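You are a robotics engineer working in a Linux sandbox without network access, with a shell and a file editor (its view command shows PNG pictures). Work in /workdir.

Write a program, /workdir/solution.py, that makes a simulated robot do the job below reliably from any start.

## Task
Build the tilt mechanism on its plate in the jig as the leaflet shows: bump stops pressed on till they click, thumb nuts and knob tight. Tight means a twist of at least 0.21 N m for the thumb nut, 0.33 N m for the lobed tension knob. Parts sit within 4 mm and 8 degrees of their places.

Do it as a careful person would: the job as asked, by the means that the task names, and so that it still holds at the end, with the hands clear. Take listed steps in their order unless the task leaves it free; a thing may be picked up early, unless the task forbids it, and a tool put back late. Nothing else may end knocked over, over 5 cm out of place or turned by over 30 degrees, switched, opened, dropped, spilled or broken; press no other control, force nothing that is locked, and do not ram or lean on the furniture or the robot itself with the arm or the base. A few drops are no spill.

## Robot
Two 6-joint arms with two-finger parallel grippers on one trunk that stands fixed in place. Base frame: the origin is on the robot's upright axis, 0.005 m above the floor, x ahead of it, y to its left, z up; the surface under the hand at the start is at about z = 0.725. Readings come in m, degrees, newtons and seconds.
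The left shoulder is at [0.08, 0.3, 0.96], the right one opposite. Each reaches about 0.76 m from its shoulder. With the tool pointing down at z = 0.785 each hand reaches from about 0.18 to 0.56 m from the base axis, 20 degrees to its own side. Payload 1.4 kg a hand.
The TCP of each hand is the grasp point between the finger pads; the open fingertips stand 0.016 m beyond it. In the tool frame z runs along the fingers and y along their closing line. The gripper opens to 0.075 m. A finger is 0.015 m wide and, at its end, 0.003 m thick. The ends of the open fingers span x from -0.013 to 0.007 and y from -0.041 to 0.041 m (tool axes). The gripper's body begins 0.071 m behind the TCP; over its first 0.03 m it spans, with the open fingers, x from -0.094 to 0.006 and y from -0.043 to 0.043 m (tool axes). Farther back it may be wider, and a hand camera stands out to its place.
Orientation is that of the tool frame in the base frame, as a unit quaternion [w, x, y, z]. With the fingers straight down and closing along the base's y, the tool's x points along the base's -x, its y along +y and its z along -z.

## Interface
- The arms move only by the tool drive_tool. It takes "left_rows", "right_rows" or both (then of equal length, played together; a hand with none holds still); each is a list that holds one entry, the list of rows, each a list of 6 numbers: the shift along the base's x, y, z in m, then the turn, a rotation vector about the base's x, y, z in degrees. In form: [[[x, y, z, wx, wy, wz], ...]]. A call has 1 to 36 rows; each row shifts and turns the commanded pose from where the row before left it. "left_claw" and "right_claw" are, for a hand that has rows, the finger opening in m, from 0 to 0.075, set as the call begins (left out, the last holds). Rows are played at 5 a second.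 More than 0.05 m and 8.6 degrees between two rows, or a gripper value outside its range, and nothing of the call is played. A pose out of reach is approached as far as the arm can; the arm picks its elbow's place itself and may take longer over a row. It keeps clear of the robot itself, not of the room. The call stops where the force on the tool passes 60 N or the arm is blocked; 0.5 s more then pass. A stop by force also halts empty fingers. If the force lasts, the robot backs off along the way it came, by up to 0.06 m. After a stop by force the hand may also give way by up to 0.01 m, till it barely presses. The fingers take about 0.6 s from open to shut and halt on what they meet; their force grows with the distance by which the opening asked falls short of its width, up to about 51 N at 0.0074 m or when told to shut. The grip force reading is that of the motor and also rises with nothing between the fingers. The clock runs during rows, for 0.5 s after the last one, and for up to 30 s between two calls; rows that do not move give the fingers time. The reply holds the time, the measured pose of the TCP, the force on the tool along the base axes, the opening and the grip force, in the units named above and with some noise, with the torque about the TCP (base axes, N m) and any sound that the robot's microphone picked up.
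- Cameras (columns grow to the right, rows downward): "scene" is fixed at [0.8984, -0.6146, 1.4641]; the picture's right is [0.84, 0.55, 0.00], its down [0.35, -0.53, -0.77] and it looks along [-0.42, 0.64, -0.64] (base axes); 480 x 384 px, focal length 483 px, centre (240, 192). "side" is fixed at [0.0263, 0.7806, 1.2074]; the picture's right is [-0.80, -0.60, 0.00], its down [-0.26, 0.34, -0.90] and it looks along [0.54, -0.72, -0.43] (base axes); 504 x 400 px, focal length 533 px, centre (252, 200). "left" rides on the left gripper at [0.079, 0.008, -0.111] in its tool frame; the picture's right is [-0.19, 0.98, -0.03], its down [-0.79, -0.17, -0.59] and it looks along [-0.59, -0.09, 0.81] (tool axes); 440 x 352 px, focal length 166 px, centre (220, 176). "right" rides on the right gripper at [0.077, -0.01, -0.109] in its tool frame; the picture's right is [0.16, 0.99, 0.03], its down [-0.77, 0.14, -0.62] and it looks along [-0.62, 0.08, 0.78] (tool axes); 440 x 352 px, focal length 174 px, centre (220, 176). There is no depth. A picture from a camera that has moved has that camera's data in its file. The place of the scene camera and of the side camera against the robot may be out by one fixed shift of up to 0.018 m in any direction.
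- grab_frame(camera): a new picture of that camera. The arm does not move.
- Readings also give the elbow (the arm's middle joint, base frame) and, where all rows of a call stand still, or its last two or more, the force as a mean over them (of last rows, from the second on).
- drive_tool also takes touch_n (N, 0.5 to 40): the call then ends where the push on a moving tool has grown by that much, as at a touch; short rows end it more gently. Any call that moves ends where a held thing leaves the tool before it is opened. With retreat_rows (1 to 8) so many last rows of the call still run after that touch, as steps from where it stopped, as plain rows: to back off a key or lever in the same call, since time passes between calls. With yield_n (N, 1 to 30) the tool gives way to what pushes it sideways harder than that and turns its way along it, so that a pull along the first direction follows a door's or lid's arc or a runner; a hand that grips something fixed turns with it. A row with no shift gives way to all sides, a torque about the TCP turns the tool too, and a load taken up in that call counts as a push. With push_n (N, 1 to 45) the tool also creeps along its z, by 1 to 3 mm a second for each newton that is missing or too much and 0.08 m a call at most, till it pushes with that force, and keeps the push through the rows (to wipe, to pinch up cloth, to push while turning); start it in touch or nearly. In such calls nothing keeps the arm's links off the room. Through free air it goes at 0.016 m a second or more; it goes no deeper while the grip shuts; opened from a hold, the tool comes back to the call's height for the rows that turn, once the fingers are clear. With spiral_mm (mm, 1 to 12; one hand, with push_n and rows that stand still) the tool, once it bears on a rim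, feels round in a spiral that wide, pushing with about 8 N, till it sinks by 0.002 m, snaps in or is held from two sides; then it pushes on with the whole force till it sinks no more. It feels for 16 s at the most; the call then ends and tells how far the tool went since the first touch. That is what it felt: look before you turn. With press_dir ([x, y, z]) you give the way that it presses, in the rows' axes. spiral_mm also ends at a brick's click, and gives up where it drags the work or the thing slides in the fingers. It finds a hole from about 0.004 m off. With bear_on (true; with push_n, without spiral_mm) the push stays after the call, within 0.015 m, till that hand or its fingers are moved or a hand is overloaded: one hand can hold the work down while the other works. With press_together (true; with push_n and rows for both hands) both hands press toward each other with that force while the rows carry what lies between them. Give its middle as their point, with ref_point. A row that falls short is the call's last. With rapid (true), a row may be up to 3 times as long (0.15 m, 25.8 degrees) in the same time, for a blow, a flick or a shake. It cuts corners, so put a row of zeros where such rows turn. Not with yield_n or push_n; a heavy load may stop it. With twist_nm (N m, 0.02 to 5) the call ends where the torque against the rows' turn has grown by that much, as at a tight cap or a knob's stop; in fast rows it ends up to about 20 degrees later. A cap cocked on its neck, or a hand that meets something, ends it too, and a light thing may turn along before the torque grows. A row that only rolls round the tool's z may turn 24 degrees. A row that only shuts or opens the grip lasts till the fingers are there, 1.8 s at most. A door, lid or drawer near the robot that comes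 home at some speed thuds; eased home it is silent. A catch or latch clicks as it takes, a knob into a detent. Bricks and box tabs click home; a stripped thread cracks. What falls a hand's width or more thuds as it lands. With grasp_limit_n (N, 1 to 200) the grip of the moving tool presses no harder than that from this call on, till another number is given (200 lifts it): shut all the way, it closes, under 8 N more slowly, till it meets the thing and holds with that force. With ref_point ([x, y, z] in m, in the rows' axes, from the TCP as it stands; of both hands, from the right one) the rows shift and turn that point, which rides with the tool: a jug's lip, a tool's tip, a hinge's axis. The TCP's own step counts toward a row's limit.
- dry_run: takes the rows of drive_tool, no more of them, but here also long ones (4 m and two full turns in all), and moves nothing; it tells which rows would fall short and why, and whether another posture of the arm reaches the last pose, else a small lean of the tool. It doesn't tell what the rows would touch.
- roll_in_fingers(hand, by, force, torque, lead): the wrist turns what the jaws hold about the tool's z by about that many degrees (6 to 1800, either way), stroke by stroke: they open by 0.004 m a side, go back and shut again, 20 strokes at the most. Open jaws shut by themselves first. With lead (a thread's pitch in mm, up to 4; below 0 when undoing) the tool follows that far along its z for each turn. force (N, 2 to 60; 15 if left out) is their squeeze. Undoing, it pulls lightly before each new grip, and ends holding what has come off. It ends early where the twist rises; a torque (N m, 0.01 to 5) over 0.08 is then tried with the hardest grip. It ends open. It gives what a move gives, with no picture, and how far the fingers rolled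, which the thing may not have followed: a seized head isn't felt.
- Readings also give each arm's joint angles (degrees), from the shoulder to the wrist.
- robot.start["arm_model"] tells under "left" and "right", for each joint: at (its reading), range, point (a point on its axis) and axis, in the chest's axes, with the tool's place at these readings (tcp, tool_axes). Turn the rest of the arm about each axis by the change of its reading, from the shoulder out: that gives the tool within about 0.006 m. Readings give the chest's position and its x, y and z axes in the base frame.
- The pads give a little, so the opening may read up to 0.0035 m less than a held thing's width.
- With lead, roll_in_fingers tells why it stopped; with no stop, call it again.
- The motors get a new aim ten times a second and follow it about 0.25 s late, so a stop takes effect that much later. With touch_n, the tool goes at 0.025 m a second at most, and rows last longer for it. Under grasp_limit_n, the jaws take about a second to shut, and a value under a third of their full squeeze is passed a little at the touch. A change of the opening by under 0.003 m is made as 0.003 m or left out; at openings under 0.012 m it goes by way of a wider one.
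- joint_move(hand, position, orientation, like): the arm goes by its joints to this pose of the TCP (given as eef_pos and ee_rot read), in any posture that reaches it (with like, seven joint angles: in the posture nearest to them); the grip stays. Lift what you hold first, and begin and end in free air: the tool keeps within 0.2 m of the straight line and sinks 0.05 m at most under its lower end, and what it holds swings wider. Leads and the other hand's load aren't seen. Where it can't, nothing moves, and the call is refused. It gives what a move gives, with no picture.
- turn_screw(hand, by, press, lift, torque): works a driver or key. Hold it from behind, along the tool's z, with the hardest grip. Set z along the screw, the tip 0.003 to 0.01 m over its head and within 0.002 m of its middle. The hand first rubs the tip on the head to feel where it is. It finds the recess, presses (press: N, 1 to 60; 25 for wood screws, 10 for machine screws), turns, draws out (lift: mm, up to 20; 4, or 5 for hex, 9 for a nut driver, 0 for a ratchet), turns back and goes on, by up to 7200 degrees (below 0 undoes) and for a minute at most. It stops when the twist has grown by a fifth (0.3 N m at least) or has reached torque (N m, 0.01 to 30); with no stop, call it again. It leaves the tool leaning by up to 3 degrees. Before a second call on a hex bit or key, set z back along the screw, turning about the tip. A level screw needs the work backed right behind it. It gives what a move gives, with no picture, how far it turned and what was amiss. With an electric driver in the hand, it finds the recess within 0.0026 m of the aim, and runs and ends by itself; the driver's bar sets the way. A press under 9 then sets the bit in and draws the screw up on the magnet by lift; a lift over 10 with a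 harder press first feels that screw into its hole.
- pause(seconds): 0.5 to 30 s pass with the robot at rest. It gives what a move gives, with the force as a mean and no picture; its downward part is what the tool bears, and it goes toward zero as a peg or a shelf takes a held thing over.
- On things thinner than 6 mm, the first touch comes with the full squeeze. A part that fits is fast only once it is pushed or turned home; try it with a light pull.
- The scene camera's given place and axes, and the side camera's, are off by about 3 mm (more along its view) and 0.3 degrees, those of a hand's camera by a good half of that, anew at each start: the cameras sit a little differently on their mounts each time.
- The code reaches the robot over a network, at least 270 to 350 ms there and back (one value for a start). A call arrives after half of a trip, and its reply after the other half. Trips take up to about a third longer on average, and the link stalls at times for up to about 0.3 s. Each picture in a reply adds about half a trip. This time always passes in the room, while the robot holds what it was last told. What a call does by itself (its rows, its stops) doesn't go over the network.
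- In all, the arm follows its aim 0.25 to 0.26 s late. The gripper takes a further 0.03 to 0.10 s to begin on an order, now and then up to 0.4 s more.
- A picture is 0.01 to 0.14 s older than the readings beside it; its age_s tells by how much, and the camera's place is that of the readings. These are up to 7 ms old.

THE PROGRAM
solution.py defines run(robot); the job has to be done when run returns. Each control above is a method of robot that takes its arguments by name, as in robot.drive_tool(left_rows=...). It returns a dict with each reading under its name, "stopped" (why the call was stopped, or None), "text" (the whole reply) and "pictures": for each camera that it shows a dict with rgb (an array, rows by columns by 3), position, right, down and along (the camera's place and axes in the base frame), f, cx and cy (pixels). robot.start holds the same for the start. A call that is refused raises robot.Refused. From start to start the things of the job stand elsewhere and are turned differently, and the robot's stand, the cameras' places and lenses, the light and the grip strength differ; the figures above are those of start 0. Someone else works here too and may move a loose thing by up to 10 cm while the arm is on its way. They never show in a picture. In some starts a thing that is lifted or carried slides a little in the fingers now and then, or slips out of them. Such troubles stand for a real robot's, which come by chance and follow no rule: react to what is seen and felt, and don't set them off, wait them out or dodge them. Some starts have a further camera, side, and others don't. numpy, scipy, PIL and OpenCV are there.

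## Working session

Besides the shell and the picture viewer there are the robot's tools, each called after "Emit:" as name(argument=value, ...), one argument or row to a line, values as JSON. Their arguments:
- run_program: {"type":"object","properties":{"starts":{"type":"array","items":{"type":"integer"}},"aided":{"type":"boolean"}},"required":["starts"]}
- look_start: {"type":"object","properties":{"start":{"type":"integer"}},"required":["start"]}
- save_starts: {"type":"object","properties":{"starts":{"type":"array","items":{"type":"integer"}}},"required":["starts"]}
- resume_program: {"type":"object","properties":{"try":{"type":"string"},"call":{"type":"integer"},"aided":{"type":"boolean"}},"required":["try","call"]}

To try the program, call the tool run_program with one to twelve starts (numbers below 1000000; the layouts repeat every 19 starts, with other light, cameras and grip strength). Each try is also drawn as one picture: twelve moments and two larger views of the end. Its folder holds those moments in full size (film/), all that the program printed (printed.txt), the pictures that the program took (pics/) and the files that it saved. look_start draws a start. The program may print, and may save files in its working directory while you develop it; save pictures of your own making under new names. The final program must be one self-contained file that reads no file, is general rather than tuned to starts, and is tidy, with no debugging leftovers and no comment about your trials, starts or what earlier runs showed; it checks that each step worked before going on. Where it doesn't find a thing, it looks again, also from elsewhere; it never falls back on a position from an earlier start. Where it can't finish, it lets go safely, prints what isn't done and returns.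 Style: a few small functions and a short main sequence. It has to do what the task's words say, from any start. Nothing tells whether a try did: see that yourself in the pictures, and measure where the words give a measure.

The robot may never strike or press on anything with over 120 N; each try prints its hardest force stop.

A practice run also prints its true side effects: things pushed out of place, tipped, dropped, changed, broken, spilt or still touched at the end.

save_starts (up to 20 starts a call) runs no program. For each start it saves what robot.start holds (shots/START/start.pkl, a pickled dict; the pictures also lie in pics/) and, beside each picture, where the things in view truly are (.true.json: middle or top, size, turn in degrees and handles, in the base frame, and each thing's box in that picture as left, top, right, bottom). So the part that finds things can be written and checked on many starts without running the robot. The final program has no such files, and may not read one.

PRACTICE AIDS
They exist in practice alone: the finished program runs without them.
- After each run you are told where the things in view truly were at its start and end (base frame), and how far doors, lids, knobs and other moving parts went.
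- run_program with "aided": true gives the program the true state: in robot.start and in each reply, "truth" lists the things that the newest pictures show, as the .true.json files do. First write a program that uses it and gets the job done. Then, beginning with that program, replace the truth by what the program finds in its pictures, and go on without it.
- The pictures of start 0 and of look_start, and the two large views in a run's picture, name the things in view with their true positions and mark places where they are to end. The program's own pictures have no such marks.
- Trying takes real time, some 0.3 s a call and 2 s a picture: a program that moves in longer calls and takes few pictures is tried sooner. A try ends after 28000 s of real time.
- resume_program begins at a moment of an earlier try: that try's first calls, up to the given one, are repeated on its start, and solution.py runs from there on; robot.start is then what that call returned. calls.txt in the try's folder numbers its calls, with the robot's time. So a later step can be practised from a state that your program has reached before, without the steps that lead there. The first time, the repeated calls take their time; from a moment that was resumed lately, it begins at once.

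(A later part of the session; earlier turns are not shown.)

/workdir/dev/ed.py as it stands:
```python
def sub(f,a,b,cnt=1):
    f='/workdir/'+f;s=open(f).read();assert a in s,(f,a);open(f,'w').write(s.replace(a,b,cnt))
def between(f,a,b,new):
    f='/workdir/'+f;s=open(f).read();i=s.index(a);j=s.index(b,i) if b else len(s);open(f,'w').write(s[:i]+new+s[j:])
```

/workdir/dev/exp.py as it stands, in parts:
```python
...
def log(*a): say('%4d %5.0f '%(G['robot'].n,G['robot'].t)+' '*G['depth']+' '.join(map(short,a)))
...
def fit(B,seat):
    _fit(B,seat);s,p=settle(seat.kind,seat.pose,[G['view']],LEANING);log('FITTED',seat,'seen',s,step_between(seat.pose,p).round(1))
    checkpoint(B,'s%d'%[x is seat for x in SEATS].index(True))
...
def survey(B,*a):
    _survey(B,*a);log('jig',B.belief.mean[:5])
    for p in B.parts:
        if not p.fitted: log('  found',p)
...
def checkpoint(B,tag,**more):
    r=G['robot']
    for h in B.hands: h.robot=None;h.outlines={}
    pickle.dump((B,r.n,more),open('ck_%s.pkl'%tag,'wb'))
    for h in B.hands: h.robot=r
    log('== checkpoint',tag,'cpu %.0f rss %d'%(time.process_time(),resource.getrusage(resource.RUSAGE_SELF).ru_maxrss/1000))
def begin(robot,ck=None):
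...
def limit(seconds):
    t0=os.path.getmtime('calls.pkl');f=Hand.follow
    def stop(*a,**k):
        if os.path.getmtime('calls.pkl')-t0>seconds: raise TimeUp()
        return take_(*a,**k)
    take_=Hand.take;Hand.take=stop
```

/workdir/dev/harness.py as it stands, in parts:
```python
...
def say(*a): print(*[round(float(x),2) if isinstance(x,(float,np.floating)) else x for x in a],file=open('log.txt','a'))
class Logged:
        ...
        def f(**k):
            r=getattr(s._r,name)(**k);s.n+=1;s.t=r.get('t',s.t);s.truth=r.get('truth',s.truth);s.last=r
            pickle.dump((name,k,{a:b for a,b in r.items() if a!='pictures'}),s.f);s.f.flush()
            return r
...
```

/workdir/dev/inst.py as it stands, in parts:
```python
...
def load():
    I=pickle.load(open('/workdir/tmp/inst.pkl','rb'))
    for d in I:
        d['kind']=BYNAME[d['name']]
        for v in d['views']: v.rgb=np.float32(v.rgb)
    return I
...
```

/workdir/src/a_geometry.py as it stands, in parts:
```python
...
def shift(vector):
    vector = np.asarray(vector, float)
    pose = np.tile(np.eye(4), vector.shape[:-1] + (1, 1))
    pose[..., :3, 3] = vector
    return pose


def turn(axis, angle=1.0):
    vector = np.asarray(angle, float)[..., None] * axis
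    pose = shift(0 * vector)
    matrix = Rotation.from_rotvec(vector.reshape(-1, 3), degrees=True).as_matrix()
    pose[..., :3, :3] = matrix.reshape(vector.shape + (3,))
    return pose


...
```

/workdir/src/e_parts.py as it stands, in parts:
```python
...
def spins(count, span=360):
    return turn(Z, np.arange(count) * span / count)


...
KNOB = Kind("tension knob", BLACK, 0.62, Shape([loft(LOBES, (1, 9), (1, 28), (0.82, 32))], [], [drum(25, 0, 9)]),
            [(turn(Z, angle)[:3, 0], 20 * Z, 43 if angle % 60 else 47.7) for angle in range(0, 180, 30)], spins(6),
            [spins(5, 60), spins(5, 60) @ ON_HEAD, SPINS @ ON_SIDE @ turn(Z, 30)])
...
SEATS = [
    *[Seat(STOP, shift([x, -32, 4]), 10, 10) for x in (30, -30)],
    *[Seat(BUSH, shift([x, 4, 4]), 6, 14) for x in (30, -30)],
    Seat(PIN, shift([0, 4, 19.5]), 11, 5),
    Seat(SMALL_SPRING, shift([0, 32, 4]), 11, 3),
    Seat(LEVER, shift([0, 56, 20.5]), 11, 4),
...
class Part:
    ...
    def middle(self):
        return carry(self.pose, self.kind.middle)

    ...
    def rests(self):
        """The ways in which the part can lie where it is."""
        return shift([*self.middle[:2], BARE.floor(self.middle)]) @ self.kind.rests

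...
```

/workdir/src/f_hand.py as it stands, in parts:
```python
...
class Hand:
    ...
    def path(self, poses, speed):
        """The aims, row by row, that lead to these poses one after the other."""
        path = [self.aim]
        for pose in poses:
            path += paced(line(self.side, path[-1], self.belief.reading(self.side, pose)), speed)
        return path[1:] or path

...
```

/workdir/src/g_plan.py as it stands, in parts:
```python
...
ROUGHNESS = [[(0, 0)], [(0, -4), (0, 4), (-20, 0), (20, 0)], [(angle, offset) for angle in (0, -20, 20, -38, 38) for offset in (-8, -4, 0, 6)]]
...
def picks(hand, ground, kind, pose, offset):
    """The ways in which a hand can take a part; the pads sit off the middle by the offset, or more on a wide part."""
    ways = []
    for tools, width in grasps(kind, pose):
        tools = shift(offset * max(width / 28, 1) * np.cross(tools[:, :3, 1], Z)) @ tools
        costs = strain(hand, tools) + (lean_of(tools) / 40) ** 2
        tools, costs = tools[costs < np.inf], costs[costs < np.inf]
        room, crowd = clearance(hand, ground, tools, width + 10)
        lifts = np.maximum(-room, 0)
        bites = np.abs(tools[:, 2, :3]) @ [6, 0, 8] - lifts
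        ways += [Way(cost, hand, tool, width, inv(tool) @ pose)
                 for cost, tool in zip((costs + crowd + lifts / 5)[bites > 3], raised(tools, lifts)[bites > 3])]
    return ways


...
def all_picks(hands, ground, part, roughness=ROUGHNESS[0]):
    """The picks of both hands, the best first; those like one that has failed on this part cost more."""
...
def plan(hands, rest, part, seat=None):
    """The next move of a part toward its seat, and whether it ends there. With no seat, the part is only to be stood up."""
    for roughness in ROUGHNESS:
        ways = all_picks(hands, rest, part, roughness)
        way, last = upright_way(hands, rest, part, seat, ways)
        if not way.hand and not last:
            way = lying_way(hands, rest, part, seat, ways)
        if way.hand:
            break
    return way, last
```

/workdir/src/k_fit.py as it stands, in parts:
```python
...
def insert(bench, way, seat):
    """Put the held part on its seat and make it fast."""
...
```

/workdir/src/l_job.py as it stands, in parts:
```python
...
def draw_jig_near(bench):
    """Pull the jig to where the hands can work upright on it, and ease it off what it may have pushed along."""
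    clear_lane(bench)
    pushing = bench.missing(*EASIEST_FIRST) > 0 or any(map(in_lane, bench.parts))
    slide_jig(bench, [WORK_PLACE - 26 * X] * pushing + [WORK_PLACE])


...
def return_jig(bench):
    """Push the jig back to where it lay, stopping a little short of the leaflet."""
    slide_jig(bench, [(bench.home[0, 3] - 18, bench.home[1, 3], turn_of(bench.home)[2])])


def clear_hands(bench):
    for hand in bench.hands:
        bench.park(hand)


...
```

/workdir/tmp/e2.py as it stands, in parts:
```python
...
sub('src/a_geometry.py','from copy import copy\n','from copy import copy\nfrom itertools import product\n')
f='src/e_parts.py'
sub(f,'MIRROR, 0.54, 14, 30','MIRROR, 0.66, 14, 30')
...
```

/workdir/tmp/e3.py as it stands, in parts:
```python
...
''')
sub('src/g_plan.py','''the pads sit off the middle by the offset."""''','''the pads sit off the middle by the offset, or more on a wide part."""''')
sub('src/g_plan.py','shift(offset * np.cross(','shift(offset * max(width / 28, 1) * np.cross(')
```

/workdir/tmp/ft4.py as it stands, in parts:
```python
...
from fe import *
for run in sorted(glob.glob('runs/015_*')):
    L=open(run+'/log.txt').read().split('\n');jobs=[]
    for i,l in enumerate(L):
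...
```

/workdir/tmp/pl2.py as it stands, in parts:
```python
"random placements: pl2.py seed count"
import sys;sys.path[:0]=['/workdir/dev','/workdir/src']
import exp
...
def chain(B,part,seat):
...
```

```bash
cd /workdir; python3 - <<'E'
import sys;sys.path.insert(0,'/workdir/dev')
from ed import *
sub('src/e_parts.py','''[(turn(Z, angle)[:3, 0], 20 * Z, 43 if angle % 60 else 47.7) for angle in range(0, 180, 30)], spins(6),''','''[(turn(Z, angle)[:3, 0], z * Z, 43 if angle % 60 else 47.7) for z in (20, 11) for angle in range(0, 180, 30)], spins(6),''')
sub('src/g_plan.py','max(width / 28, 1)','max(width / 22, 1)')
E
cat > tmp/pk.py <<'E'
import sys;sys.path[:0]=['/workdir/tmp']
from pl2 import *
for dx,spin in ((0,0),(0,20),(8,35),(14,50)):
    B,n,_=pickle.load(open('runs/015_start13/ck_s17.pkl','rb'))
    p=[p for p in B.parts if p.kind is KNOB][0];p.pose=shift([*p.middle[:2]+[dx,0],TABLE])@turn(Z,spin)@KNOB.rests[5]
    print(dx,spin,chain(B,p,SEATS[-1]))
E
python3 tmp/pk.py
```

```text
0 0 (['r c40.9 w43 l60>50 t170', 'r c2.7 w48 l48>-40 t92', 'r c2.5 w48 l-40>48 t2', 'r c0.1 w43 l-0>-0 t0'], 17.41000986099243)
0 20 (['r c8.4 w48 l60>-28 t92', 'r c2.5 w48 l-40>48 t2', 'r c0.1 w43 l-0>-0 t0'], 6.158143758773804)
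8 35 (['r c10.2 w48 l60>-28 t92', 'r c2.5 w48 l-40>48 t2', 'r c0.1 w43 l-0>-0 t0'], 6.553785562515259)
14 50 (['r c13.6 w48 l60>-28 t92', 'r c2.5 w48 l-40>48 t2', 'r c0.1 w43 l-0>-0 t0'], 6.470658302307129)
```

```bash
cd /workdir; python3 - <<'E'
import sys;sys.path.insert(0,'/workdir/dev')
from ed import *
sub('src/g_plan.py','''    for roughness in ROUGHNESS:
        ways = all_picks(hands, rest, part, roughness)
''','''    plans = []
    for roughness in ROUGHNESS:
        ways = all_picks(hands, rest, part, roughness)
''')
sub('src/g_plan.py','''        if way.hand:
            break
    return way, last''','''        plans.append((way, last))
        if way.cost < 25:
            break
    return min(plans, key=lambda pair: pair[0].cost)''')
import os,glob
for d in sorted(glob.glob('runs/015_*')):
    t=[(os.path.getmtime(f),f.split('ck_')[1][:-4]) for f in glob.glob(d+'/ck_*.pkl')];t.sort();t0=t[0][0]
    print(d,[(n,int(x-t0)) for x,n in t if n in('pulled','s6','s11','s15','s18')],int(os.path.getmtime(d+'/log.txt')-t0))
E
cat > solution.py <<'E'
import sys;sys.path.insert(0,'/workdir/dev')
from exp import *
def run(robot):
    B=begin(robot);limit(8000)
    try:
        try:
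            B.survey();checkpoint(B,'survey')
            draw_jig_near(B)
            B.survey();checkpoint(B,'pulled')
            for seat in SEATS: fit(B,seat)
        except Failed: say(traceback.format_exc())
        return_jig(B);clear_hands(B)
    except BaseException: say(traceback.format_exc())
E
cp solution.py dev/main_016.py; cat dev/dry.py | head -50
```

```text
runs/015_start1 [('pulled', 400)] 2930
runs/015_start12 [('pulled', 475), ('s6', 1350), ('s11', 1785), ('s15', 3984), ('s18', 4877)] 5037
runs/015_start13 [('pulled', 491), ('s6', 964), ('s11', 1534), ('s15', 3598)] 5888
runs/015_start2 [('pulled', 420), ('s6', 906), ('s11', 1196), ('s15', 3336), ('s18', 4002)] 4191
runs/015_start33 [('pulled', 334), ('s11', 689), ('s18', 1942)] 2027
runs/015_start34 [('pulled', 310), ('s11', 661), ('s18', 1837)] 1981
runs/015_start35 [('pulled', 690), ('s11', 1064), ('s18', 2252)] 2376
runs/015_start36 [('pulled', 484), ('s11', 884), ('s18', 2074)] 2169
runs/015_start5 [('pulled', 397), ('s6', 950), ('s11', 1547), ('s15', 3640)] 6851
runs/015_start9 [('pulled', 647), ('s6', 1107)] 2063
"a kinematic stand-in for the robot to catch crashes and refused rows before a real run"
import sys,pickle,os;sys.path[:0]=['/workdir/src','/workdir/dev','/workdir']
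from i_bench import *
class Dry:
    class Refused(Exception): pass
    def __init__(s,i):
        s.start=pickle.load(open(f'/workdir/shots/{i}/start.pkl','rb'));s.T={};s.M={};s.g={};s.t=0
        for h in('left','right'):
            w,x,y,z=s.start[h+'_ee_rot'];T=shift(1e3*np.array(s.start[h+'_eef_pos']));T[:3,:3]=Rotation.from_quat([x,y,z,w]).as_matrix();s.T[h]=T;s.M[h]=inv(T)@camera_pose(s.start['pictures'][h]);s.g[h]=.075
    def reply(s):
        r=dict(s.start,t=s.t,stopped=None,text='')
        for h,T in s.T.items(): r[h+'_eef_pos']=place_of(T)/1e3;r[h+'_ee_rot']=np.roll(Rotation.from_matrix(T[:3,:3]).as_quat(),1);r[h+'_gripper_width']=s.g[h]
        return r
    def drive_tool(s,**k):
        for h in s.T:
            for r in k.get(h+'_rows',[[]])[0]:
                r=np.array(r);assert norm(r[:3])<=.05 and norm(r[3:])<=8.6,r
                s.T[h]=stepped(s.T[h],r*[1e3,1e3,1e3,1,1,1]);s.t+=.2;q=joint_angles(h,s.T[h])
                if np.minimum(q-JOINT_LOW,JOINT_HIGH-q).min()<-2: print('limit',h,q.round(),place_of(s.T[h]).round())
            s.g[h]=k.get(h+'_claw',s.g[h]) or getattr(s,'w',0)
        s.t+=.85;return s.reply()
    def dry_run(s,**k): return dict(text="")
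    def pause(s,seconds): s.t+=seconds;return s.reply()
    def grab_frame(s,camera):
        p=dict(s.start['pictures'][camera]);s.t+=.5
        if camera in s.T:
            C=s.T[camera]@s.M[camera];p.update(position=place_of(C)/1e3,right=C[:3,0],down=C[:3,1],along=C[:3,2],rgb=p['rgb']*0+128)
        return {'pictures':{camera:p}}
if __name__=='__main__':
    d=f'/workdir/tmp/dry_start{sys.argv[1]}';i=int(sys.argv[1])%19;os.system(f'rm -rf {d};mkdir -p {d}');os.chdir(d)
    import solution,exp
    D=[pickle.load(open(f'/workdir/tmp/parts_{t}.pkl','rb'))[i] for t in('survey','survey2')]
    def search(B,views):
        j,L=D[int(B.belief.mean[0]<450)]
        if B.belief.mean[0]>450: B.belief.mean[:5]=j
        for n,p in L:
            k=exp.BYNAME[n]
            if sum(q.kind is k for q in B.parts)<sum(s.kind is k for s in SEATS): B.parts.append(Part(k,p))
    Bench.search=search;loc=exp.locate;tk=exp.take;R=Dry(i)
    exp.patch('locate',lambda p,v,*a:(loc(p,v,*a),(.6,p.pose))[1]);st=exp.settle;exp.patch('settle',lambda k,p,v,*a:(st(k,p,v,*a),(.6,p))[1])
    def take(B,way,part):
        R.w=way.width*B.belief.size/1e3;return tk(B,way,part)
    exp.patch('take',take);solution.take=take
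    exp.patch('is_down',lambda *a:True);ft=exp.feels_tight;cnt=[0];dt=R.drive_tool
    def drive(**k):
        r=dt(**k);cnt[0]+='twist_nm' in k
        if cnt[0]%4==3: r['left_ft_torque']=r['right_ft_torque']=[0,0,.46]
        if 'click_home' in exp.G['stack']: r['heard']='snap'
        return r
    R.drive_tool=drive
```

```bash
cd /workdir && ls src dev && wc -l src/*.py && cat solution.py
```

```text
dev:
__pycache__
ba.py
cr
cu.py
data.py
dry.py
ed.py
exp.py
fe.py
harness.py
inst.py
kin.py
lg
main_011.py
main_012.py
main_013.py
main_015.py
main_016.py
om.py
pk
pp
replay.py
rig0.py
sm
tw
util.py

src:
__pycache__
a_geometry.py
b_belief.py
c_view.py
d_shape.py
e_parts.py
f_hand.py
g_plan.py
h_find.py
i_bench.py
j_work.py
k_fit.py
l_job.py
  168 src/a_geometry.py
  100 src/b_belief.py
  172 src/c_view.py
   97 src/d_shape.py
  187 src/e_parts.py
  196 src/f_hand.py
  218 src/g_plan.py
  175 src/h_find.py
  130 src/i_bench.py
  135 src/j_work.py
  169 src/k_fit.py
  107 src/l_job.py
 1854 total
import sys;sys.path.insert(0,'/workdir/dev')
from exp import *
def run(robot):
    B=begin(robot);limit(8000)
    try:
        try:
            B.survey();checkpoint(B,'survey')
            draw_jig_near(B)
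            B.survey();checkpoint(B,'pulled')
            for seat in SEATS: fit(B,seat)
        except Failed: say(traceback.format_exc())
        return_jig(B);clear_hands(B)
    except BaseException: say(traceback.format_exc())
```

```bash
cd /workdir && cat src/l_job.py && cat dev/dry.py
```

```text
from k_fit import *
# ---------------------------------------------------------------- the job

WORK_PLACE = np.array([398., 0, 0])


def move_part(bench, part, seat=None):
    """Make one move with a part, toward its seat or just to where it can stand; tells whether there was one to try."""
    part.failures = [grasp for grasp in bench.failures if norm(place_of(grasp) - part.middle) < 40]
    way, last = plan(bench.hands, bench.ground(part), part, seat)
    if not way.hand:
        return False
    part.moves += 1
    try:
        take(bench, way, part)
        if last and seat:
            insert(bench, way, seat)
        else:
            set_aside(bench, way)
    except Failed:
        bench.failures.append(way.grasp)
        if way.hand.part:
            put_back(bench, way)
        elif part in bench.parts and len(part.failures) % 3 == 2:
            bench.lose(part, part)
    return True


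def in_lane(part):
    """Whether a part lies on the table between the jig and the robot."""
    return part.middle[0] < -120 and abs(part.middle[1]) < 500


def clear_lane(bench):
    """Lift onto the jig what lies in its way, then stand up what would roll when it is pulled."""
    for _ in range(40):
        while bench.stale or bench.surveys < 2 and bench.missing(*EASIEST_FIRST):
            bench.survey()
        parts = [part for part in bench.loose() if part.moves < 6 and (in_lane(part) or part.kind.round and part.lying)]
        if not any(move_part(bench, part) for part in sorted(parts, key=lambda part: part.lying)):
            return


def draw_jig_near(bench):
    """Pull the jig to where the hands can work upright on it, and ease it off what it may have pushed along."""
    clear_lane(bench)
    pushing = bench.missing(*EASIEST_FIRST) > 0 or any(map(in_lane, bench.parts))
    slide_jig(bench, [WORK_PLACE - 26 * X] * pushing + [WORK_PLACE])


def neighbours(bench, part, distance):
    """The other loose parts that come this close to a part, as seen from above, and are worth another move."""
    def outline(part):
        return carry(part.pose, part.kind.shape.points)[:, :2]
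    return [other for other in bench.loose()
            if other is not part and other.moves < 6 and norm(outline(other)[:, None] - outline(part), axis=-1).min() < distance]


def make_room(bench, part):
    """Move a neighbour of a part that can't be taken; failing that, nudge the part with the jig and look anew."""
    if not any(move_part(bench, other) for other in neighbours(bench, part, 45)):
        bench.ghosts.append(part)
        slide_jig(bench, [WORK_PLACE + 28 * unit(part.middle * [3, 1, 0]), WORK_PLACE])


def fit(bench, seat):
    """Get a part onto its seat, in as many moves as it takes."""
    last_survey = bench.surveys + 5
    for _ in range(16):
        if bench.stale and bench.surveys < last_survey:
            bench.survey()
        parts = sorted((part for part in bench.loose() if part.kind is seat.kind), key=lambda part: norm(part.middle - place_of(seat.pose)))
        in_way = [part for part in neighbours(bench, Part(seat.kind, seat.pose), 8) if part not in parts]
        if not parts:
            bench.stale = True
        elif not any(move_part(bench, part) for part in in_way) and not any(move_part(bench, part, seat) for part in parts):
            make_room(bench, parts[0])
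        if any(part.fitted for part in parts):
            return
    raise Failed(f"a {seat.kind.name} could not be fitted")


def assemble(bench):
    draw_jig_near(bench)
    for seat in SEATS:
        fit(bench, seat)


def return_jig(bench):
    """Push the jig back to where it lay, stopping a little short of the leaflet."""
    slide_jig(bench, [(bench.home[0, 3] - 18, bench.home[1, 3], turn_of(bench.home)[2])])


def clear_hands(bench):
    for hand in bench.hands:
        bench.park(hand)


def run(robot):
    bench = Bench(robot)
    for step in (assemble, return_jig, clear_hands):
        try:
            step(bench)
        except (Failed, robot.Refused) as reason:
            print(f"Not done: {reason}.")
    for seat in SEATS[sum(part.fitted for part in bench.parts):]:
        print(f"Not fitted: a {seat.kind.name}.")
"a kinematic stand-in for the robot to catch crashes and refused rows before a real run"
import sys,pickle,os;sys.path[:0]=['/workdir/src','/workdir/dev','/workdir']
from i_bench import *
class Dry:
    class Refused(Exception): pass
    def __init__(s,i):
        s.start=pickle.load(open(f'/workdir/shots/{i}/start.pkl','rb'));s.T={};s.M={};s.g={};s.t=0
        for h in('left','right'):
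            w,x,y,z=s.start[h+'_ee_rot'];T=shift(1e3*np.array(s.start[h+'_eef_pos']));T[:3,:3]=Rotation.from_quat([x,y,z,w]).as_matrix();s.T[h]=T;s.M[h]=inv(T)@camera_pose(s.start['pictures'][h]);s.g[h]=.075
    def reply(s):
        r=dict(s.start,t=s.t,stopped=None,text='')
        for h,T in s.T.items(): r[h+'_eef_pos']=place_of(T)/1e3;r[h+'_ee_rot']=np.roll(Rotation.from_matrix(T[:3,:3]).as_quat(),1);r[h+'_gripper_width']=s.g[h]
        return r
    def drive_tool(s,**k):
        for h in s.T:
            for r in k.get(h+'_rows',[[]])[0]:
                r=np.array(r);assert norm(r[:3])<=.05 and norm(r[3:])<=8.6,r
                s.T[h]=stepped(s.T[h],r*[1e3,1e3,1e3,1,1,1]);s.t+=.2;q=joint_angles(h,s.T[h])
                if np.minimum(q-JOINT_LOW,JOINT_HIGH-q).min()<-2: print('limit',h,q.round(),place_of(s.T[h]).round())
            s.g[h]=k.get(h+'_claw',s.g[h]) or getattr(s,'w',0)
        s.t+=.85;return s.reply()
    def dry_run(s,**k): return dict(text="")
    def pause(s,seconds): s.t+=seconds;return s.reply()
    def grab_frame(s,camera):
        p=dict(s.start['pictures'][camera]);s.t+=.5
        if camera in s.T:
            C=s.T[camera]@s.M[camera];p.update(position=place_of(C)/1e3,right=C[:3,0],down=C[:3,1],along=C[:3,2],rgb=p['rgb']*0+128)
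        return {'pictures':{camera:p}}
if __name__=='__main__':
    d=f'/workdir/tmp/dry_start{sys.argv[1]}';i=int(sys.argv[1])%19;os.system(f'rm -rf {d};mkdir -p {d}');os.chdir(d)
    import solution,exp
    D=[pickle.load(open(f'/workdir/tmp/parts_{t}.pkl','rb'))[i] for t in('survey','survey2')]
    def search(B,views):
        j,L=D[int(B.belief.mean[0]<450)]
        if B.belief.mean[0]>450: B.belief.mean[:5]=j
        for n,p in L:
            k=exp.BYNAME[n]
            if sum(q.kind is k for q in B.parts)<sum(s.kind is k for s in SEATS): B.parts.append(Part(k,p))
    Bench.search=search;loc=exp.locate;tk=exp.take;R=Dry(i)
    exp.patch('locate',lambda p,v,*a:(loc(p,v,*a),(.6,p.pose))[1]);st=exp.settle;exp.patch('settle',lambda k,p,v,*a:(st(k,p,v,*a),(.6,p))[1])
    def take(B,way,part):
        R.w=way.width*B.belief.size/1e3;return tk(B,way,part)
    exp.patch('take',take);solution.take=take
    exp.patch('is_down',lambda *a:True);ft=exp.feels_tight;cnt=[0];dt=R.drive_tool
    def drive(**k):
        r=dt(**k);cnt[0]+='twist_nm' in k
        if cnt[0]%4==3: r['left_ft_torque']=r['right_ft_torque']=[0,0,.46]
        if 'click_home' in exp.G['stack']: r['heard']='snap'
        return r
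    R.drive_tool=drive
    solution.run(R)
```

```bash
cd /workdir && (timeout 550 python3 dev/dry.py 13 > tmp/dry13.out 2>&1 &) ; timeout 550 python3 dev/dry.py 0 > tmp/dry0.out 2>&1; sleep 20; tail -5 tmp/dry13.out tmp/dry0.out; tail -n 8 tmp/dry_start13/log.txt | cut -c1-200; tail -n 8 tmp/dry_start0/log.txt | cut -c1-200; grep -c Traceback tmp/dry_start*/log.txt
```

```text
 964  2048   > let_go right 54
 965  2049    r go 1r [-0.7 29.9 57.7] err [ 0. -0. -0. -0. -0.  0.] F [ 1. -1. -1.] gap 43.0   
 966  2050    r go 3r [-0.7 29.9 57.7] err [ 0. -0. -0. -0. -0.  0.] F [ 1. -1. -1.] gap 62.0   
 967  2053    r land 9r [-0.7 29.9 83.7] err [-0. -0.  0. -0. -0.  0.] F [ 1. -1. -1.] gap 62.0   
 968  2054    r go 1r [-0.7 29.9 98.7] err [ 0. -0. -0. -0. -0.  0.] F [ 1. -1. -1.] gap 77.6   
 969  2054   look 0 [ 0.  0.  0. -0.  0. -0.]
 969  2054 > clear_hands 
 970  2059  r cross 19r [-245.  -345.4  196.6] err [ 0. -0.  0.  0.  0. -0.] F [ 1. -1. -1.] gap 77.6   
 975  2067   > let_go left 54
 976  2068    l go 1r [ 0.4 35.7 57.1] err [-0.  0. -0.  0. -0.  0.] F [ 0.  0. -0.] gap 43.0   
 977  2069    l go 3r [ 0.4 35.7 57.1] err [-0.  0. -0.  0. -0.  0.] F [ 0.  0. -0.] gap 62.0   
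 978  2072    l land 9r [ 0.4 35.7 83.1] err [-0.  0.  0.  0. -0.  0.] F [ 0.  0. -0.] gap 62.0   
 979  2073    l go 1r [ 0.4 35.7 98.1] err [ 0. -0.  0.  0. -0. -0.] F [ 0.  0. -0.] gap 76.0   
 980  2073   look 0 [ 0.  0.  0. -0. -0. -0.]
 980  2073 > clear_hands 
 981  2078  l cross 19r [-225.7  375.4  192.6] err [ 0. -0. -0. -0.  0.  0.] F [ 0.  0. -0.] gap 76.0   
tmp/dry_start0/log.txt:0
tmp/dry_start13/log.txt:0
tmp/dry_start18/log.txt:1
tmp/dry_start26/log.txt:1
tmp/dry_start3/log.txt:0
tmp/dry_start4/log.txt:0
tmp/dry_start9/log.txt:0tail: option used in invalid context -- 5
```

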